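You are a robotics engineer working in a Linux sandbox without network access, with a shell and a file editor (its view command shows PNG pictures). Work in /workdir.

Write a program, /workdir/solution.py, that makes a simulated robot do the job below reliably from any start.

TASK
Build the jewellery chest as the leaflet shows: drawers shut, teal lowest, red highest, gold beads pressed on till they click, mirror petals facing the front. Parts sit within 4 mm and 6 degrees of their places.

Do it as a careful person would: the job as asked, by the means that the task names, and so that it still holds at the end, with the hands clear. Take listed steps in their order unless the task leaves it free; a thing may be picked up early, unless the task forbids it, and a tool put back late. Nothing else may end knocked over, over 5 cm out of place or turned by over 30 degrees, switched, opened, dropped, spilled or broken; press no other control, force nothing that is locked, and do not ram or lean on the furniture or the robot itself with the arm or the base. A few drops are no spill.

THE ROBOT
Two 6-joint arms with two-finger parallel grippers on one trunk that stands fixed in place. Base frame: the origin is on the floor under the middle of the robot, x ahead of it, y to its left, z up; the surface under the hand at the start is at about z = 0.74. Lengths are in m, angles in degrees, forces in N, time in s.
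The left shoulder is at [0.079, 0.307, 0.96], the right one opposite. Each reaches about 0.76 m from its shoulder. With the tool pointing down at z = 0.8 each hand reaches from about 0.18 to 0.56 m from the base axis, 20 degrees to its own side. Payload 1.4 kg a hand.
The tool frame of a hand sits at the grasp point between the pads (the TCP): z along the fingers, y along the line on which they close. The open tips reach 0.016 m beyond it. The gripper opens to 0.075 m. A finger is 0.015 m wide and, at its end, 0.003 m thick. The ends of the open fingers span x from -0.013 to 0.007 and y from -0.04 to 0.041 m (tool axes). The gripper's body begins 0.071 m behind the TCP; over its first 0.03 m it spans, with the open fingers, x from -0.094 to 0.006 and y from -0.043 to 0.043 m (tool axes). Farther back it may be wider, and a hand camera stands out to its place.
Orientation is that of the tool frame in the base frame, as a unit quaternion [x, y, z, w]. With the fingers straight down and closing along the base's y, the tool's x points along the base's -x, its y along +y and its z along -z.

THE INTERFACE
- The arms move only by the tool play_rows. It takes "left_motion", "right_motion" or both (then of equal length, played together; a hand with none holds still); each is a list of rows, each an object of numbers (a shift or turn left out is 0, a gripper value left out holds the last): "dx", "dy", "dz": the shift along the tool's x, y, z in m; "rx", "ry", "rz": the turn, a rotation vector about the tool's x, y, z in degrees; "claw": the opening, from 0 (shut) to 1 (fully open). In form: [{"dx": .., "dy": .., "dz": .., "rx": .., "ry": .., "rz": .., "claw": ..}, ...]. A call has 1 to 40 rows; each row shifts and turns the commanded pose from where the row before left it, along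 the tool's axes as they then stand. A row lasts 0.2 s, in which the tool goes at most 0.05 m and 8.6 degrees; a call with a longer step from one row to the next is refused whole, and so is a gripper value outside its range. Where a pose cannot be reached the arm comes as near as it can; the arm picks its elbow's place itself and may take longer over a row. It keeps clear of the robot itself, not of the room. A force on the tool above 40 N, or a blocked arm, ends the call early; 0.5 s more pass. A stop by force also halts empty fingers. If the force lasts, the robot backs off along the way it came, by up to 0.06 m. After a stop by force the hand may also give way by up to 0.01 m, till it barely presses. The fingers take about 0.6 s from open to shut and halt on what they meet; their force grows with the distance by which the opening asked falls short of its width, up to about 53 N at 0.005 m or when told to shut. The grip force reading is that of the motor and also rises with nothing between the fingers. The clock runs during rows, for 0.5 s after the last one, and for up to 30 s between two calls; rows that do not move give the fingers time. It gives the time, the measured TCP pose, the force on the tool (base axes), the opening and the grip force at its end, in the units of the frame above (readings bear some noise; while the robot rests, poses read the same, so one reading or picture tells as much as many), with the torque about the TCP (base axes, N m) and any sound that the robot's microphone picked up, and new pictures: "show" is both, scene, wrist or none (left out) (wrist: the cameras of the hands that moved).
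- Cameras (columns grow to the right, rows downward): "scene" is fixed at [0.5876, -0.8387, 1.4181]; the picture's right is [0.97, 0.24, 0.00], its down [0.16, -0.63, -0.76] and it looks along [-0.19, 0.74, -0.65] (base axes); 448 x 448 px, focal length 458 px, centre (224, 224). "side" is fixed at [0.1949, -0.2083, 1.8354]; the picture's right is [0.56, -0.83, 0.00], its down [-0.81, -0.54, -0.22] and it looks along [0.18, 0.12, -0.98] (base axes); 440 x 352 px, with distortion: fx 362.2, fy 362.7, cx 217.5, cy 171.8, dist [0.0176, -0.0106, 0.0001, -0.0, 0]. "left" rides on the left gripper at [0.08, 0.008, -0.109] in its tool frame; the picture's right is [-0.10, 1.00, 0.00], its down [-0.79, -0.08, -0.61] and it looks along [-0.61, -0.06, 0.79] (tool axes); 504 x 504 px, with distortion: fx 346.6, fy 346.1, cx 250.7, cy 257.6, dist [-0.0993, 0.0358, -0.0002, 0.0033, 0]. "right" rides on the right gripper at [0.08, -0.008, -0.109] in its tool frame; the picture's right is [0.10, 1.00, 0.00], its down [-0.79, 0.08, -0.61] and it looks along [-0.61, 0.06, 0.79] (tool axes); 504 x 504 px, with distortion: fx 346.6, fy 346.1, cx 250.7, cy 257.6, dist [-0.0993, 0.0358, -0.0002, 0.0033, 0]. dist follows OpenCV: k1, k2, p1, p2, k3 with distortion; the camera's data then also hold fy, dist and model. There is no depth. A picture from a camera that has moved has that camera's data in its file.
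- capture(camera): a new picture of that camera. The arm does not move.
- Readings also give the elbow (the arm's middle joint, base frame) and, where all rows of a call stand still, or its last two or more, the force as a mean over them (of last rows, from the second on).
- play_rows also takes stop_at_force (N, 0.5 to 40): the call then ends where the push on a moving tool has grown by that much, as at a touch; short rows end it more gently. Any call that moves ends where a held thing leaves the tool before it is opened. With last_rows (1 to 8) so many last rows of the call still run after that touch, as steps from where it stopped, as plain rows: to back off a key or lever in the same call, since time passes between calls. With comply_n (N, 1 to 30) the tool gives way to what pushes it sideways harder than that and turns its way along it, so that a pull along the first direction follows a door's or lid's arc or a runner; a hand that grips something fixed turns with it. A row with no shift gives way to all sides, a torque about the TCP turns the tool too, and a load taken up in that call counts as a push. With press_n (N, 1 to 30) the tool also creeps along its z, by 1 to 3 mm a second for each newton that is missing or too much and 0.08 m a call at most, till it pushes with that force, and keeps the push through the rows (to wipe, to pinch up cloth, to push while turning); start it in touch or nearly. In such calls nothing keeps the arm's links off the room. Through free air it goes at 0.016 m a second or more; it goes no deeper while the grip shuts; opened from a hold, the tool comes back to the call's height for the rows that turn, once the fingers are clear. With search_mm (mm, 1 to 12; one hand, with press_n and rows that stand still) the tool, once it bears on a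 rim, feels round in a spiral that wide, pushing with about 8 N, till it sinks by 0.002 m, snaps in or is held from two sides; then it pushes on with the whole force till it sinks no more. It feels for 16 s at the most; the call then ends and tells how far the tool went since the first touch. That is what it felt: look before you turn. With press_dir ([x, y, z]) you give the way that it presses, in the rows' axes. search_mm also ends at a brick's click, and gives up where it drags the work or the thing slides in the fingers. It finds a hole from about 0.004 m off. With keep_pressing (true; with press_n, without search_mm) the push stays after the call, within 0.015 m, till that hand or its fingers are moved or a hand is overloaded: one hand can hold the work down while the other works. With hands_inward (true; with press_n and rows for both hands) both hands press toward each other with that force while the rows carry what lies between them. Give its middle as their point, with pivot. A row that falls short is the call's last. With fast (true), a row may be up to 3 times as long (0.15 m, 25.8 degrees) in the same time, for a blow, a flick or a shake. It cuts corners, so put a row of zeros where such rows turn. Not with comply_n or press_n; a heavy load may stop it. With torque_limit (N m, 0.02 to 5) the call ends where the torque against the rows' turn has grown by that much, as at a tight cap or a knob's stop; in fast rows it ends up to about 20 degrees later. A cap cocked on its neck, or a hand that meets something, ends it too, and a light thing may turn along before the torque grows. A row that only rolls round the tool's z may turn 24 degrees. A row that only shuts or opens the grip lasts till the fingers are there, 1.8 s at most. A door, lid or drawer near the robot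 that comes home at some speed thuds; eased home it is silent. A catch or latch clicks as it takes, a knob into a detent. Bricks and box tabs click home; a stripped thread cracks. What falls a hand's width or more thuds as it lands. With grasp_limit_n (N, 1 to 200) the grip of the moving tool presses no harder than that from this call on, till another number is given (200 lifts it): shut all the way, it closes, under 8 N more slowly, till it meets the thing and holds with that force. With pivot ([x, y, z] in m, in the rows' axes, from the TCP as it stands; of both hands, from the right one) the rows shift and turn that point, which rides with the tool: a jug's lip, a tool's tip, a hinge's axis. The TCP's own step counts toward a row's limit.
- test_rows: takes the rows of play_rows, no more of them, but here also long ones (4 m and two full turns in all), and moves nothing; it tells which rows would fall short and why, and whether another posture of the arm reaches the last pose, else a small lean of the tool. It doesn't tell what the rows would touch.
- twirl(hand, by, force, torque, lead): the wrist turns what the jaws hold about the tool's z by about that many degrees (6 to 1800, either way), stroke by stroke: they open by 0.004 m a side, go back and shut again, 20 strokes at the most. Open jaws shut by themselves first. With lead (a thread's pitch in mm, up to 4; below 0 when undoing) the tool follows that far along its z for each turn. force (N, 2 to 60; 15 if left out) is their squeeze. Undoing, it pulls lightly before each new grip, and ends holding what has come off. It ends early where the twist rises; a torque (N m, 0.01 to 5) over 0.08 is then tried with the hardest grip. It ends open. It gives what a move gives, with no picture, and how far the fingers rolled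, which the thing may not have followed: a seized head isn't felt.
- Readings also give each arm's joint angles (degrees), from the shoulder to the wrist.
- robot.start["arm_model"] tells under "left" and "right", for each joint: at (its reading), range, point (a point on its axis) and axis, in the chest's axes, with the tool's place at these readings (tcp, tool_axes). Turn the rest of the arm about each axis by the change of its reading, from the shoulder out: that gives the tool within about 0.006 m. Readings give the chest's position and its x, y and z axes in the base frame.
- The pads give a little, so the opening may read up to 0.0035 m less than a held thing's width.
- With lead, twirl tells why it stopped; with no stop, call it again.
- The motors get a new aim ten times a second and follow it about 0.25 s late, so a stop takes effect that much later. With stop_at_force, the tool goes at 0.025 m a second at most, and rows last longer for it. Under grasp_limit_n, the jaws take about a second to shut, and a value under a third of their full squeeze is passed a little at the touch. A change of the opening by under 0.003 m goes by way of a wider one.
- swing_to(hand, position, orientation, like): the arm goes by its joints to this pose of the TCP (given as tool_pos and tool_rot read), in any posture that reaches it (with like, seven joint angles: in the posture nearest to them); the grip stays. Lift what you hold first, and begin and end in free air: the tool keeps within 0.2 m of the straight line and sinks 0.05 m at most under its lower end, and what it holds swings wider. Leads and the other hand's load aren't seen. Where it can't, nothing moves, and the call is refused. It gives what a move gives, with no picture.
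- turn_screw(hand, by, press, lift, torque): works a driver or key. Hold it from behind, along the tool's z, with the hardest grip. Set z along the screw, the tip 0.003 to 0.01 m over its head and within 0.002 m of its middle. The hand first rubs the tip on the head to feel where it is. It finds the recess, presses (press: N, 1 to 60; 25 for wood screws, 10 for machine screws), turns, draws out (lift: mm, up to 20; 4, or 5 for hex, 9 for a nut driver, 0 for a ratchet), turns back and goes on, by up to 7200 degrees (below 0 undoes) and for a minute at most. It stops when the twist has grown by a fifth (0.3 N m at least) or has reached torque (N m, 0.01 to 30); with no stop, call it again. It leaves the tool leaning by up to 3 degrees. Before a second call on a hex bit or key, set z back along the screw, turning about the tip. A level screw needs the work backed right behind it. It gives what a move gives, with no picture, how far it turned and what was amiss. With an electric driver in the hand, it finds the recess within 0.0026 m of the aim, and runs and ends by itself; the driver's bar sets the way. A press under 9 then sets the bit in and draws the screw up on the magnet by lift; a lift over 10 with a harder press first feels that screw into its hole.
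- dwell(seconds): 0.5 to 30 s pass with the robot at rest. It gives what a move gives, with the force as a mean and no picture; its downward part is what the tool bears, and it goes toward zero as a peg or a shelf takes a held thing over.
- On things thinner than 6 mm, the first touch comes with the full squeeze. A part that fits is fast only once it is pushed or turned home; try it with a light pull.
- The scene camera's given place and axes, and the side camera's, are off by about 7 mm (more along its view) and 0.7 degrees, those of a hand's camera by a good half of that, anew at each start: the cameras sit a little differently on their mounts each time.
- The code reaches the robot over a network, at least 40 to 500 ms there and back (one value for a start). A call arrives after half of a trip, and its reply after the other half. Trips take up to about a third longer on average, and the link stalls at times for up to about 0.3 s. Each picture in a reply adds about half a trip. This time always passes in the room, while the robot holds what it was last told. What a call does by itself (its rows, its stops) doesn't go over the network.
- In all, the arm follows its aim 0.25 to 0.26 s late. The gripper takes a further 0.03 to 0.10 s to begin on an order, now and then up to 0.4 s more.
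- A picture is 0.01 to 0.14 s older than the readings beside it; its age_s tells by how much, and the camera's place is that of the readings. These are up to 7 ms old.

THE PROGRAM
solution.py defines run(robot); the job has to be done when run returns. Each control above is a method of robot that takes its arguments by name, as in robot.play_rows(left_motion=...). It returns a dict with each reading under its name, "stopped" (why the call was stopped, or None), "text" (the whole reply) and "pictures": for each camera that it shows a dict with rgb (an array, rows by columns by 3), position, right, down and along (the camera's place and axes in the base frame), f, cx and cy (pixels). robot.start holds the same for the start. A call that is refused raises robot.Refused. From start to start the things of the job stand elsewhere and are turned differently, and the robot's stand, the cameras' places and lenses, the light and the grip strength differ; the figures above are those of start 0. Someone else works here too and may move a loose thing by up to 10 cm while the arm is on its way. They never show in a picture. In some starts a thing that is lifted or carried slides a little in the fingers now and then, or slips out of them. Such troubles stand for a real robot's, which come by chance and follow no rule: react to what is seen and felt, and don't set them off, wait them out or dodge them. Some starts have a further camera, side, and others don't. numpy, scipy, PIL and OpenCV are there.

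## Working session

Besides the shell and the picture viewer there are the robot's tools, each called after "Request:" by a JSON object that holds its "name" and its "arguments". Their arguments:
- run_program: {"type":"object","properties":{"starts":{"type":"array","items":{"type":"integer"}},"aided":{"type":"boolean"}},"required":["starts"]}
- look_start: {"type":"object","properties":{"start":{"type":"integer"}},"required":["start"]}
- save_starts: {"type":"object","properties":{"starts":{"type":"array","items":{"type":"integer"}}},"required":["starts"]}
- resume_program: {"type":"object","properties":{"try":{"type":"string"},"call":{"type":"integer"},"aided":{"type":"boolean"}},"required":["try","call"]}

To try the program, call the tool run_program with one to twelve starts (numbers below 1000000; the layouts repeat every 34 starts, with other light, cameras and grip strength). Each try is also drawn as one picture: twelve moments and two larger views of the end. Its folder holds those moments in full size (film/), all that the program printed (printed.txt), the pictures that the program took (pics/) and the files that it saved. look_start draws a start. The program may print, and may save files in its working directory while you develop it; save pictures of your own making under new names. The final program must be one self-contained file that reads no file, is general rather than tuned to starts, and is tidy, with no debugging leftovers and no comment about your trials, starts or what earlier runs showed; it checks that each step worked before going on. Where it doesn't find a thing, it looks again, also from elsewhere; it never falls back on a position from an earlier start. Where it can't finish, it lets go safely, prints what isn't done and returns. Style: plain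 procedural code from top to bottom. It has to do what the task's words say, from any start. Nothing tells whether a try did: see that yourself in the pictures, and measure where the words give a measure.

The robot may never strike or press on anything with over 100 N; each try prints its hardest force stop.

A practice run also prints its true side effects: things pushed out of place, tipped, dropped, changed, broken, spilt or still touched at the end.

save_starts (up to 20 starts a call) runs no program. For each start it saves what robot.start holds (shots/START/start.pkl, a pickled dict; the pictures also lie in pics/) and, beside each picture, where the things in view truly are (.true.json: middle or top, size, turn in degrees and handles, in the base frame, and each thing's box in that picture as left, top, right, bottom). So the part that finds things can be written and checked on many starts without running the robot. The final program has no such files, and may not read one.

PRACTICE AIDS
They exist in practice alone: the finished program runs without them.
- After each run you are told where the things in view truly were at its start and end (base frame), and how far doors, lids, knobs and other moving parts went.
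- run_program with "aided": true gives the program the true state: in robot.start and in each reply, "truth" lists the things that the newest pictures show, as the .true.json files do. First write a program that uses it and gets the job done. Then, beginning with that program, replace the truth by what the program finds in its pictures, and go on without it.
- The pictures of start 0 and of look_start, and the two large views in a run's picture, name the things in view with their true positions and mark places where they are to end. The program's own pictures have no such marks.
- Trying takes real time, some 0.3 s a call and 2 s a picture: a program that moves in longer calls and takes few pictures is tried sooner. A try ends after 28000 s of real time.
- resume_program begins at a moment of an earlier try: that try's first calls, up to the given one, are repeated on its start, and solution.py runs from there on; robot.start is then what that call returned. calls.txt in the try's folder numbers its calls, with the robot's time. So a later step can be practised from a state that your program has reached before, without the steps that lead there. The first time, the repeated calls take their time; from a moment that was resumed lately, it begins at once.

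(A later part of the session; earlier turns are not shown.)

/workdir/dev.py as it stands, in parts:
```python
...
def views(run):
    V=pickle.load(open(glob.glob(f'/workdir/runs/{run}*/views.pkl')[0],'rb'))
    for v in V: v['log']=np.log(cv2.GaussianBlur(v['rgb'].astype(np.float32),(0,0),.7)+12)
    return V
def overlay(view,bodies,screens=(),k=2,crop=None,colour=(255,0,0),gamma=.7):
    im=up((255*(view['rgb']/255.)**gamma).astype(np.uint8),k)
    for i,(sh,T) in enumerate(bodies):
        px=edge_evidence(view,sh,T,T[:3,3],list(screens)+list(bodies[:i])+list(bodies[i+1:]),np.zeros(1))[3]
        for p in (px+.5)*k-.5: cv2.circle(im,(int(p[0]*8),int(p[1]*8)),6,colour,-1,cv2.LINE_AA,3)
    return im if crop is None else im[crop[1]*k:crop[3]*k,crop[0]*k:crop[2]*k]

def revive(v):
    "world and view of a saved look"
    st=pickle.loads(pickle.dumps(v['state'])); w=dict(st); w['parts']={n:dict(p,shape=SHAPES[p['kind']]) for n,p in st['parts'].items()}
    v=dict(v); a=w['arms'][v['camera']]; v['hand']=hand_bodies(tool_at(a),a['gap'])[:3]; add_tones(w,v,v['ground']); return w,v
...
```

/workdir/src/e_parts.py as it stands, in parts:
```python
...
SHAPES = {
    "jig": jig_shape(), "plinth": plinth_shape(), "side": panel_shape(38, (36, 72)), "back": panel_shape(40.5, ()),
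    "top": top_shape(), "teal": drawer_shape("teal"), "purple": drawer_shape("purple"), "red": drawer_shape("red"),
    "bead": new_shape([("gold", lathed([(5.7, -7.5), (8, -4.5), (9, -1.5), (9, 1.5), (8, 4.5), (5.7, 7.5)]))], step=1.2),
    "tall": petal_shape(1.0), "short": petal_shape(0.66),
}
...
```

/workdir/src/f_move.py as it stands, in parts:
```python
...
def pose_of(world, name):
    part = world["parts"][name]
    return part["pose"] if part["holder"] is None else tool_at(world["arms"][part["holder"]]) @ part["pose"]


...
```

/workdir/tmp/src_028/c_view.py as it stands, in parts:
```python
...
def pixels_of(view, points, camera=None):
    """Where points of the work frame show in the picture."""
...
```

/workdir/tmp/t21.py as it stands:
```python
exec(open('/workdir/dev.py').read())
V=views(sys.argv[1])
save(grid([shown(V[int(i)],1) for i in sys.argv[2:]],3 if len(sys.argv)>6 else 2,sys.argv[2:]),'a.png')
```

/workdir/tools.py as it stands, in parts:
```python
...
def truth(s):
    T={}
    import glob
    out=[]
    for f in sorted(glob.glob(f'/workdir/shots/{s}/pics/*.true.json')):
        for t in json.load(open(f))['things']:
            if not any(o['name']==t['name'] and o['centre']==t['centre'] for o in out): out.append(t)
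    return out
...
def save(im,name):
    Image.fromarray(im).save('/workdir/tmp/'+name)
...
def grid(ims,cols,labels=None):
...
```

```bash
cd /workdir && W=150 ./lg 031_start38 "===== first bead" 175
```

```text
872 ===== first bead
872 plan first bead 2.1s [('right', -4, 0, 11, 0.5, 0.0, -0.9, 18)]
872 > pick first bead
 883 look#58 r  [0.5 -1 1.9 0.3 -0.3 0.1]
 883 fit 58 bead [1.1 -0.6 0.1 0 0 0] 1.00
  890 claw right 0.00 -> 16.40
892 > put first bead T[-49 0 38.5 -127.3 0 127.3]
 909 > take_aim first bead T[-49 0 38.5 -127.3 0 127.3]
  916 look#59 l  [0.5 1 0 0 0.1 0.1]
  916 look#60 r  [-0.3 1 0.3 0 0.1 0.3]
  916 fit 60 teal [1.1 -0.3 0.1 0.1 0 0.1] 0.96
  916 fit 59 teal [2.6 -0.8 0.6 0 0.2 1.5] 0.94
  916 fit 60 59 bead [-7.5 -0.1 -0.5 0 0 0] 0.88
 925 > peck first bead T[-49 0 38.5 -127.3 0 127.3] arr
  927 !! None ['heard: snap']
  927 stroke r [2.8 0.7 -0.9 -0.5 0.2 0.3]  tip [2.7 0.7 -0.9]
  927 > rub right [1 0 0] -3
  932 !! None ['heard: pop']
  932 stroke r [2.6 0.1 -1 -0.5 0.8 0.4]  tip [2.6 0.2 -1.1]
  932 > rub right [1 0 0] -3
   934 !! None ['heard: snap']
  936 stroke r [2.7 -0.6 -0.7 -0.6 0.6 0.4]  tip [2.6 -0.6 -0.8]
  936 > rub right [1 0 0] -3
  941 !! None ['heard: pop']
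  941 stroke r [2.7 -0.5 -1.5 -0.8 0.8 0.2]  tip [2.6 -0.5 -1.7]
  941 > rub right [1 0 0] -3
   944 !! None ['heard: snap']
  944 pecked [-6.4 -0.1 -0.9 -1.3 1.3 0.4]
 944 < peck False 
 948 > take_aim first bead T[-49 0 38.5 -127.3 0 127.3]
  954 look#61 l  [-0.8 0.8 0.2 0 -0.1 0.2]
  954 look#62 r  [-0.9 0.3 0.3 0 0.1 0.4]
  954 fit 62 teal [0 -6.3 -0.3 0.4 -0.1 -0.5] 0.69
  954 fit 61 teal [0.6 1.3 -0.5 -0.2 -0.1 -0.3] 0.46
  954 fit 62 61 bead [0.5 0 0.3 0 0 0] 0.90
 960 !! None ['heard: pop']
 965 > peck first bead T[-49 0 38.5 -127.3 0 127.3] arr
  967 stroke r [-0.2 -2.3 -7.4 -1.2 1.8 0.1]  tip [-0.3 -2.4 -7.7]
  967 > rub right [1 0 0] -3
  972 stroke r [-3.1 -0.8 -4.3 -1 2.3 0.2]  tip [-3.3 -0.8 -4.7]
  972 > rub right [1 0 0] -3
  977 stroke r [0 -2.5 4.9 -1.3 0.8 -0.4]  tip [0 -2.7 4.7]
  977 > rub right [1 0 0] -3
  982 stroke r [-2.3 0.5 -5.3 -1.3 2.3 0.4]  tip [-2.4 0.5 -5.7]
  982 > rub right [1 0 0] -3
  984 pecked [-8.9 0.1 -7 -1.9 2.7 0.6]
 984 < peck False 
 990 > take_aim first bead T[-49 0 38.5 -127.3 0 127.3]
  994 look#63 l  [-1.7 0.4 0.2 0.1 -0.1 0.2]
  994 look#64 r  [-0.9 0.5 0.3 0.1 0.1 0.3]
  994 fit 64 teal [-0.1 0.2 0.1 0.1 0 0.2] 0.97
  994 fit 63 teal [-1.3 -1.2 0.5 0.1 0 0.6] 0.70
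  994 fit 64 63 bead [1.5 0.1 0 0 0 0] 0.74
 998 > peck first bead T[-49 0 38.5 -127.3 0 127.3] arr
  1000 stroke r [4.5 -0.9 -0.6 -0.3 0.6 0]  tip [4.4 -0.9 -0.8]
  1000 > rub right [1 0 0] -3
   1003 !! None ['heard: snap']
  1003 pecked [-3.9 -1 -0.1 -1 0.9 0.3]
 1003 > drive first bead T[-49 0 38.5 -127.3 0 127.3]
  1003 shove 5.85
  1004   push [-0.1 -0.2 -0.1 -0.3 0.5 0.1] lead [6 -0.3 -2.8 0 0 0.3] F [-8.0, -0.8, 5.2]
  1004   push [0.2 -0.3 -0.2 -0.4 0.7 0.2] lead [9.6 -0.2 -2.7 0.2 -0.3 0.1] F [-12.6, -0.5, 6.9]
  1005   push [0.7 -0.4 -0.7 -0.9 1 0.2] lead [13.3 -0.2 -2.2 0.9 -0.9 0] F [-19.6, -2.5, 13.2]
  1006   push [5.7 0.2 -0.7 -1 0.7 0.1] lead [12.6 -0.9 -1.9 1.3 -1.1 0.1] F [-13.7, -1.8, 8.8]
  1007   push [6 0.2 -0.8 -0.9 0.8 0.1] lead [16.3 -1 -1.6 1.5 -1.4 0] F [-17.0, -2.2, 11.4]
  1010 claw right 38.40 -> 38.50
1012 > seat first bead T[-49 0 38.5 -127.3 0 127.3]
 1012 look#65 l  [-6.4 0.6 0.2 0.1 0 -0.1]
 1012 fit 65 teal [0 -0.7 0.6 0.2 0 1.3] 0.88
 1012 fit 65 bead [0.3 -0.1 0.8 0 0 0] 0.65
 1012 inspect -0.27 [0.3 -0.1 0.8 0 0 0]
1012 ===== second bead
1012 plan second bead 2.1s [('right', -1, 0, 12, 0.3, 0.0, -1.0, 18)]
1012 > pick second bead
 1025 look#66 r  [-6.1 -1.5 0.7 0.2 0.1 -0.2]
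 1025 fit 66 bead [1.1 -0.1 -0.1 0 0 0] 0.93
  1032 claw right 0.00 -> 16.80
1034 > put second bead T[-49 0 74.5 100.8 -41.8 -100.8]
 1052 > take_aim second bead T[-49 0 74.5 100.8 -41.8 -100.8]
  1058 look#67 l  [-4.7 -0.6 1.2 0.1 0 -0.1]
  1058 look#68 r  [-6 1.1 0.2 -0.1 -0.1 -0.2]
  1058 fit 68 purple [-0.2 -0.8 0.3 -0.1 -0.1 -0.1] 0.79
  1058 fit 67 purple [0.6 -0.8 0.4 0.1 0.1 0] 0.78
  1058 fit 68 67 bead [-2 0.5 0.2 0 0 0] 0.76
 1062 > peck second bead T[-49 0 74.5 100.8 -41.8 -100.8] arr
  1064 stroke r [8 -0.3 0.2 0.2 -0.1 -0.1]  tip [8 -0.4 0.2]
  1064 pecked [-1.5 -0.4 0.2 0.2 -0.1 -0.1]
 1064 > drive second bead T[-49 0 74.5 100.8 -41.8 -100.8]
  1064 shove 3.52
  1064 !! None ['heard: snap']
  1064   push [1.7 -0.2 0.1 -0.5 0.1 -0.1] lead [5 0.2 -3.1 -0.1 0.5 0.3] F [-3.4, 0.1, 1.7]
  1065   push [3.9 -0.5 1.2 -1 0 -0.4] lead [8.5 0.3 -4.2 0.6 0.5 0.7] F [-8.9, -0.3, 4.8]
  1068 claw right 38.80 -> 38.90
1070 > seat second bead T[-49 0 74.5 100.8 -41.8 -100.8]
 1070 look#69 l  [-4 0.1 0.6 0 0 -0.1]
 1070 fit 69 purple [1.6 -0.5 0.3 0.1 -0.2 0.2] 0.78
 1070 fit 69 bead [-0.7 -0.5 1 0 0 0] 0.87
 1070 inspect 0.67 [-0.7 -0.5 1 0 0 0]
1070 ===== third bead
1070 plan third bead 2.2s [('right', 1, 0, 12, -0.3, 0.0, -1.0, 18)]
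1070 > pick third bead
 1090 look#70 r  [-6 -0.5 0.7 -0.2 0.2 -0.1]
 1090 fit 70 bead [1.2 -0.5 0 0 0 0] 0.99
  1095 claw right 0.00 -> 16.90
1097 > put third bead T[-49 0 110.5 0 -90 0]
 1109 > take_aim third bead T[-49 0 110.5 0 -90 0]
  1116 look#71 l  [-5.1 2 -0.1 0 0 -0.2]
  1116 look#72 r  [-5.2 1.5 -0.1 0 0.1 -0.1]
  1116 fit 72 red [0.2 -0.4 0.1 0.1 -0.1 -0.1] 0.78
  1116 fit 71 red [0.6 0.1 -1.2 0 0 0.2] 0.61
  1116 fit 72 71 bead [-3.4 0 -0.3 0 0 0] 0.70
 1124 > peck third bead T[-49 0 110.5 0 -90 0] arr
  1126 stroke r [7.1 -0.9 -0.5 -0.1 0.3 0.2]  tip [7 -0.8 -0.6]
  1126 pecked [-2.5 -0.8 -0.5 -0.1 0.3 0.2]
 1126 > drive third bead T[-49 0 110.5 0 -90 0]
  1126 shove 4.45
  1127 !! None ['heard: snap']
  1127   push [6.1 0 3.7 0.3 -0.5 0.2] lead [0.5 -0.1 -6.6 -0.8 1 0] F [-4.1, 0.1, 0.1]
  1129 claw right 38.90 -> 38.70
1132 > seat third bead T[-49 0 110.5 0 -90 0]
 1141 look#73 r  [-5.5 0.1 0.1 0.4 -0.1 -0.1]
 1141 fit 73 red [1.9 -0.4 0.4 -0.1 0.1 0.4] 0.77
 1141 fit 73 bead [-0.2 0.3 0.9 0 0 0] 0.80
 1141 inspect 0.22 [-0.2 0.3 0.9 0 0 0]
1141 ===== first short petal
1141 plan first short petal 2.1s [('right', 0, -4, 31, 0.0, 0.5, -0.9, 26)]
1141 > pick first short petal
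 1153 look#74 r  [-4.1 -2 0.8 0.1 0.1 -0.2]
 1153 fit 74 short [0.6 0.2 -0.1 -0.4 -0.1 0.6] 1.00
  1162 claw right 0.00 -> 26.70
1164 > put first short petal T[18 -36.5 152.5 0 0 -90]
 1172 > take_aim first short petal T[18 -36.5 152.5 0 0 -90]
  1177 look#75 l  [-5.3 0.3 -1.5 0 -0.2 -0.2]
  1177 look#76 r  [-5.5 -0.6 -0.7 0 0 -0.2]
  1177 fit 76 top [3.3 0.1 -0.1 0 0.2 0.2] 0.90
  1177 fit 75 top [1 1 0.1 0 0.1 -0.3] 0.82
  1177 fit 76 75 short [-1.5 0.4 1.4 0.1 -0.2 0.1] 0.80
 1188 > peck first short petal T[18 -36.5 152.5 0 0 -90] arr
  1190 stroke r [-0.1 0.9 -8.5 0.2 0 0.1]  tip [0 1 -8.5]
  1190 pecked [-0.1 1 2 0.2 0 0.1]
 1190 > drive first short petal T[18 -36.5 152.5 0 0 -90]
  1190 shove 4.02
  1191   push [1.1 -2.1 -2.4 -0.1 -0.3 -0.4] lead [-1.1 3.2 -1 0.1 -0.3 0] F [2.0, 0.4, 1.6]
  1192   push [1.6 -0.3 -2.6 -0.1 -0.6 -0.1] lead [-2 2.2 -3.3 0.1 0.2 -0.1] F [1.7, 0.8, 2.7]
  1193   push [1.4 -0.5 -3 -0.1 -1 -0.3] lead [-2.5 2.5 -7.1 0.2 0.8 0.2] F [-1.7, -0.4, 3.2]
  1194   push [0.6 0.2 -3.2 -0.2 -0.8 -0.1] lead [-2.3 2 -8.4 0.3 1 0.1] F [-1.3, -0.5, 1.3]
  1196 claw right 48.70 -> 48.60
1198 > seat first short petal T[18 -36.5 152.5 0 0 -90]
 1198 look#77 l  [-6.4 0.7 -0.2 0.1 -0.1 0]
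 1198 fit 77 top [1 1.6 0.1 0 0.1 -0.7] 0.68
 1198 fit 77 short [0.6 0.7 -2 -1 1 0.1] 0.93
 1198 inspect -2.01 [0.6 0.7 -2 -1 1 0.1]
1198 ===== second short petal
1198 plan second short petal 1.4s [('right', 0, -5, 30, 0.0, 0.7, -0.7, 26)]
1198 > pick second short petal
 1216 look#78 r  [-3.9 -1.5 0.3 0.1 0.1 -0.3]
 1216 fit 78 short [-0.1 0.3 0.2 -0.1 0.1 0.7] 0.94
  1224 claw right 0.00 -> 26.40
1226 > put second short petal T[18 36.5 152.5 0 0 -90]
 1237 > take_aim second short petal T[18 36.5 152.5 0 0 -90]
  1241 look#79 l  [-5.3 1.2 -0.1 -0.1 -0.2 0]
  1241 look#80 r  [-3.9 0.8 1.1 -0.3 0.2 -0.2]
  1241 fit 80 top [2.3 0.4 0.8 0 0 0.2] 0.74
  1241 fit 79 top [1.5 0.9 0.1 0 0 -0.5] 0.56
  1241 fit 80 79 short [-4.8 1.5 4.1 0.5 -1.8 0.2] 0.72
 1250 > peck second short petal T[18 36.5 152.5 0 0 -90] arr
  1252 stroke r [0 -0.5 -7.6 0.1 -0.3 0]  tip [0.2 -0.4 -7.6]
  1252 pecked [0.1 -0.4 2.9 0.1 -0.3 0]
 1252 > drive second short petal T[18 36.5 152.5 0 0 -90]
  1252 shove 4.86
  1253   push [2.5 0.3 -0.7 -0.2 -0.9 -0.1] lead [-3.6 0.3 -11.5 0 1.2 -0.2] F [0.6, 0.9, 3.0]
  1254   push [4 0.3 -0.9 0.1 -1.5 -0.4] lead [-6.2 0.1 -16.2 -0.2 2.2 0.1] F [-1.9, -2.7, 1.7]
  1255   push [3 0.4 -0.9 0.1 -1.2 -0.2] lead [-6.8 -0.1 -17.3 -0.3 2.5 0.1] F [-1.5, -0.9, 1.8]
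  1258 claw right 48.20 -> 48.60
1260 > seat second short petal T[18 36.5 152.5 0 0 -90]
```

```bash
cd /workdir && W=170 ./lg 031_start38 "===== tall petal" 90; python tmp/t21.py 031_start38 85 86 87 88 89 90
```

```text
1260 ===== tall petal
1260 plan tall petal 2.1s [('left', -1, 0, 55, 0.3, 0.0, -1.0, 5), ('right', 7, 0, -2, -1.0, 0.0, 0.3, 5), ('left', -7, 0, 57, 1.0, 0.0, 0.0, 5)]
1260 > pick tall petal
 1277 look#82 l  [-6.4 -1.7 -0.6 0 0 -0.3]
 1277 fit 82 tall [0.9 0.2 0.2 0.6 0.2 0.7] 0.79
  1287 claw left 0.00 -> 6.20
1289 > hand_over tall petal
 1300 look#83 r  [-6.4 0.6 0.7 0.1 -0.2 -0.3]
 1300 fit 83 tall [-0.4 6 -3.4 1.1 0 0.4] 0.90
 1305 look#84 r  [-5.7 0.2 1.6 0 -0.3 -0.4]
 1305 fit 84 tall [-2 -0.3 -0.5 -0.1 0.6 0.2] 0.74
  1310 claw right 0.00 -> 6.10
  1312 claw left 28.20 -> 28.10
1314 > hand_over tall petal
 1332 look#85 l  [-4.6 0.6 0.2 -0.2 -0.2 -0.1]
 1332 fit 85 tall [-4.5 -0.2 2.1 -2.6 1.5 0] 0.58
 1338 look#86 l  [-4.9 1.2 0.8 -0.2 0.1 -0.1]
 1338 fit 86 tall [-2.7 0.9 -2.4 -0.2 -1.5 0.5] 0.79
  1344 !! None ['left hand out of reach, approached as far as the arm can: row 7 (row 7: joint 6 at its end (1 is at the shoulder); short by 0.006 m and 0.0 degrees)'] [-
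   1346 claw left 31.50 -> 31.70
 1348 < grip False 
1348 < hand_over False 
1348 plan tall petal 2.4s [('right', 6, -7, 0, -1.0, -0.0, 0.2, 6), ('left', -7, 0, 49, 1.0, 0.0, 0.0, 5), ('right', 7, 0, 1, -1.0, 0.0, -0.3, 5), ('left', -7, 0, 57, 1.0
1348 > hand_over tall petal
 1364 look#87 l  [-2.9 0.2 0 -0.2 -0.1 -0.1]
 1364 fit 87 tall [2.1 -6.2 -3.4 -0.3 1.1 -0.9] 0.66
1376 < hand_over False 
1376 plan tall petal 1.5s [('right', 0, -6, -4, -1.0, -0.0, 0.2, 6), ('left', -7, 0, 57, 1.0, 0.0, 0.0, 5)]
1376 > hand_over tall petal
 1388 look#88 l  [-2.9 0.2 -0.3 -0.1 -0.2 -0.1]
 1388 fit 88 tall [1.9 -2.1 -1.6 0.7 -0.4 -0.3] 0.63
 1397 look#89 l  [-3.4 0.7 -0.1 -0.1 0.1 -0.2]
 1397 fit 89 tall [-0.4 -1.3 1.6 -0.2 1.2 -0.1] 0.82
  1405 claw left 0.00 -> 6.20
  1407 claw right 28.30 -> 28.10
1409 > put tall petal T[18 0 152.5 0 0 -90]
 1427 > take_aim tall petal T[18 0 152.5 0 0 -90]
  1431 look#90 r  [-5.1 -0.8 -0.6 0 0 -0.4]
  1431 look#91 l UNPLACED None
  1431 fit 91 top [0 0 0 0 0 0] 0.00
  1431 fit 90 top [2.3 -0.4 0.2 0 0.1 0] 0.78
  1431 fit 90 tall [-0.8 1.5 -6.1 -3 0.2 0.1] 0.81
 1437 > peck tall petal T[18 0 152.5 0 0 -90] arr
  1439 stroke l [0.6 -0.3 -2.9 -0.2 -0.4 -0.2]  tip [1.1 -0.6 -2.8]
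  1439 > rub left [0 0 -1] -3
  1444 stroke l [-0.5 0.3 -2.6 -0.4 -0.9 -0.1]  tip [0.6 -0.2 -2.6]
  1444 > rub left [0 0 -1] -3
  1450 stroke l [-1 -0.5 -2.4 -0.2 -0.5 -0.4]  tip [-0.4 -0.7 -2.4]
  1450 > rub left [0 0 -1] -3
  1455 stroke l [0.9 -0.8 -2.4 -0.6 -1.3 0]  tip [2.5 -1.6 -2.4]
  1455 > rub left [0 0 -1] -3
  1458 pecked [3.4 -0.5 7.8 -0.8 -1.9 0.2]
 1458 < peck False 
 1462 > take_aim tall petal T[18 0 152.5 0 0 -90]
  1467 look#92 r  [-5.2 0.3 -1.1 0 0.1 0.2]
  1467 look#93 l UNPLACED None
  1467 fit 93 top [0 0 0 0 0 0] 0.00
  1467 fit 92 top [0.4 0.8 -0.1 0 0 -0.4] 0.61
  1467 fit 92 tall [0.2 -3.3 3 -1.1 0 0] 0.87
 1472 > peck tall petal T[18 0 152.5 0 0 -90] arr
  1474 stroke l [0.3 -0.5 0 -1 -1.4 -0.4]  tip [2.1 -1.8 0.1]
  1474 > rub left [0 0 -1] -3
  1480 stroke l [0.5 0.6 -0.1 -0.9 -1.3 -0.4]  tip [2.1 -0.6 0]
  1480 > rub left [0 0 -1] -3
  1485 stroke l [-3.2 1.9 -7.4 0 0.3 -0.1]  tip [-3.5 2 -7.4]
  1485 pecked [-4.1 3.6 3.1 0 0.3 -0.1]
 1485 > drive tall petal T[18 0 152.5 0 0 -90]
  1485 shove 5.14
  1486   push [-3.1 -1.3 -3.8 -0.4 -0.6 -0.3] lead [2 -0.2 -9.8 0.7 1.4 0.5] F [4.3, -1.8, 2.1]
  1487   push [-2.5 -0.8 -4.3 -0.6 -0.3 0] lead [2.6 -0.2 -13.2 1 1.4 0.4] F [2.5, -0.9, 0.7]
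  1488   push [-2.5 -0.2 -4.8 -0.5 -0.5 0] lead [3.5 -0.4 -17.3 1.1 1.7 0.4] F [-0.9, -0.6, 2.3]
  1489   push [-2.4 -0.8 -5.4 -0.5 -0.5 -0.3] lead [4.3 0.4 -18.3 1.3 1.8 0.6] F [-5.5, 2.6, 1.1]
  1491 claw left 28.20 -> 27.90
  1494 !! None ['heard: thud']
1494 > seat tall petal T[18 0 152.5 0 0 -90]
 1494 look#94 r  [-5.1 0.7 -1.7 0 -0.2 0]
 1494 fit 94 top [0.7 0.5 0.2 0 0.1 -0.1] 0.63
 1494 fit 94 tall [0 -0.2 -6.8 1.3 0.1 0.1] 0.36
 1502 look#95 l  [-5.6 1.5 -0.5 -0.2 0.1 -0.5]
 1502 fit 95 top [0.1 -0.1 -0.7 -0.1 -0.1 -0.1] 0.54
 1502 fit 95 tall [0.2 0.3 -0.7 -0.3 0.1 0] 0.24
 1506 look#96 r UNPLACED None
 1506 fit 96 top [1.8 -2.4 0.9 0 0 1] 0.70
 1506 fit 96 tall [0.2 -0.3 -1.6 0.3 0.1 0] 0.19
 1506 inspect None [0 0 0 0 0 0]
1506 < seat False cpu 4.0
```

View /workdir/tmp/a.png

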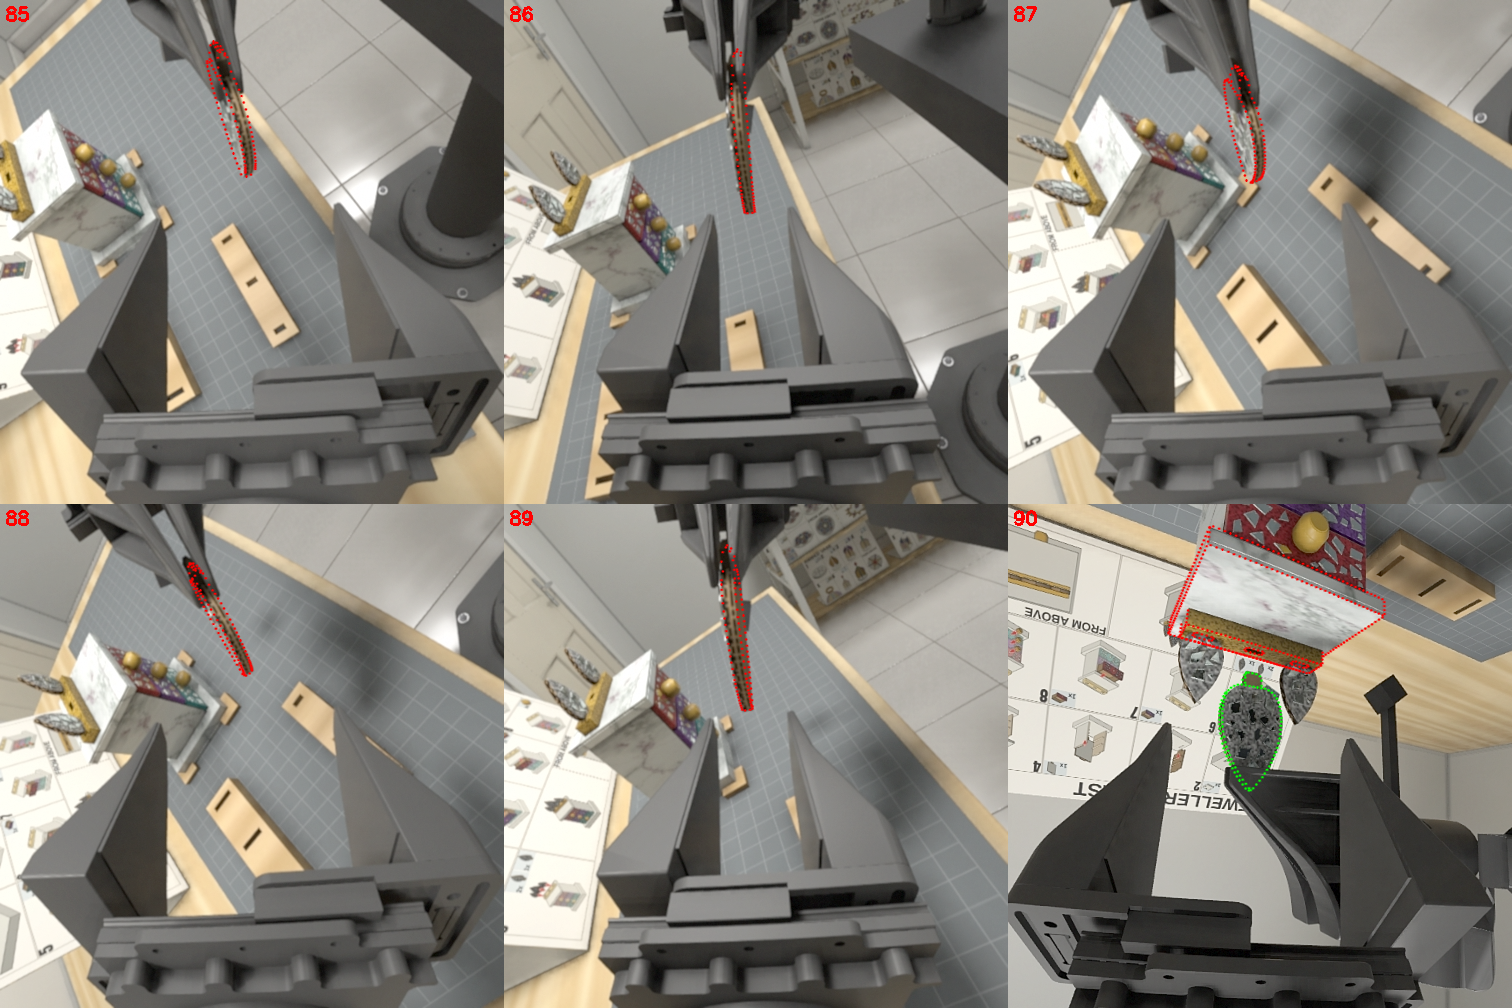

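```bash
cd /workdir && python - <<'E'
exec(open('/workdir/dev.py').read())
V=views('031_start38')
ims=[]
for i,n in ((58,'first bead'),(60,'first bead'),(59,'first bead'),(68,'second bead'),(67,'second bead'),(72,'third bead'),(71,'third bead'),(73,'third bead')):
    w,v=revive(V[i]); v['pose']=V[i]['fits'][-1][0]
    T=pose_of(w,n) if i not in(58,73) else V[i]['fits'][-1][1][0][1]
    if i in (60,68,72): v['pose']=V[i]['pose']
    c=pixels_of(v,T[:3,3]).round().astype(int)
    im=overlay(v,[(SHAPES['bead'],T)],k=4,crop=(max(c[0]-45,0),max(c[1]-45,0),max(c[0]-45,0)+90,max(c[1]-45,0)+90)); ims.append(im)
save(grid(ims,4),'a.png')
E
grep -h -A6 "bead" shots/38/pics/*scene*.true.json | head -5; python - <<'E'
import sys; sys.path.insert(0,'/workdir')
from tools import *
for t in truth(38):
    if 'bead' in t['name'] or 'petal' in t['name']: print(t['name'],t['size'],t['centre'])
E
```

```text
{"time_s": 0.0, "things": [{"name": "chest side panel", "centre": [0.58, -0.019, 0.816], "size": [0.076, 0.012, 0.13], "yaw": 0.0, "tilt": 0, "foot_top_z": [0.751, 0.881], "box": [228, 181, 262, 233]}, {"name": "chest side panel", "centre": [0.58, 0.039, 0.816], "size": [0.076, 0.012, 0.13], "yaw": 0.0, "tilt": 0, "foot_top_z": [0.751, 0.881], "box": [220, 174, 252, 225]}, {"name": "chest back panel", "centre": [0.58, 0.101, 0.816], "size": [0.081, 0.005, 0.13], "yaw": 0.0, "tilt": 0, "foot_top_z": [0.751, 0.881], "box": [211, 169, 244, 217]}, {"name": "marble chest top", "centre": [0.428, 0.206, 0.759], "size": [0.11, 0.094, 0.022], "yaw": 27.0, "tilt": 0, "foot_top_z": [0.748, 0.77], "box": [129, 201, 186, 225]}, {"name": "teal chest drawer", "centre": [0.453, -0.315, 0.765], "size": [0.09, 0.033, 0.081], "yaw": -90.0, "tilt": 90, "foot_top_z": [0.748, 0.781], "box": [210, 282, 271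, 331]}, {"name": "purple chest drawer", "centre": [0.583, -0.315, 0.765], "size": [0.09, 0.033, 0.081], "yaw": -90.0, "tilt": 90, "foot_top_z": [0.748, 0.781], "box": [281, 272, 344, 316]}, {"name": "red chest drawer", "centre": [0.583, -0.445, 0.765], "size": [0.09, 0.033, 0.081], "yaw": -90.0, "tilt": 90, "foot_top_z": [0.748, 0.781], "box": [317, 307, 395, 364]}, {"name": "tall crest petal", "centre": [0.441, -0.016, 0.791], "size": [0.043, 0.007, 0.08], "yaw": 0.0, "tilt": 1, "foot_top_z": [0.75, 0.831], "box": [173, 209, 194, 241]}, {"name": "short crest petal", "centre": [0.44, 0.042, 0.779], "size": [0.028, 0.007, 0.056], "yaw": 0.0, "tilt": 0, "foot_top_z": [0.751, 0.807], "box": [170, 212, 179, 230]}, {"name": "short crest petal", "centre": [0.44, 0.1, 0.779], "size": [0.028, 0.007, 0.056], "yaw": 0.0, "tilt": 0, "foot_top_z": [0.751, 0.807], "box": [165, 204, 176, 223]}, {"name": "gold drawer bead", "centre": [0.445, -0.415, 0.755], "size": [0.018, 0.018, 0.015], "yaw": -90.0, "tilt": 0, "foot_top_z": [0.748, 0.763], "box": [251, 337, 263, 351]}, {"name": "gold drawer bead", "centre": [0.445, -0.465, 0.755], "size": [0.018, 0.018, 0.015], "yaw": -90.0, "tilt": 0, "foot_top_z": [0.748, 0.763], "box": [265, 357, 278, 372]}, {"name": "gold drawer bead", "centre": [0.445, -0.515, 0.755], "size": [0.018, 0.018, 0.015], "yaw": -90.0, "tilt": 0, "foot_top_z": [0.748, 0.763], "box": [281, 380, 296, 397]}]}
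tall crest petal [0.043, 0.007, 0.08] [0.441, -0.016, 0.791]
short crest petal [0.028, 0.007, 0.056] [0.44, 0.042, 0.779]
short crest petal [0.028, 0.007, 0.056] [0.44, 0.1, 0.779]
gold drawer bead [0.018, 0.018, 0.015] [0.445, -0.415, 0.755]
gold drawer bead [0.018, 0.018, 0.015] [0.445, -0.465, 0.755]
gold drawer bead [0.018, 0.018, 0.015] [0.445, -0.515, 0.755]
```

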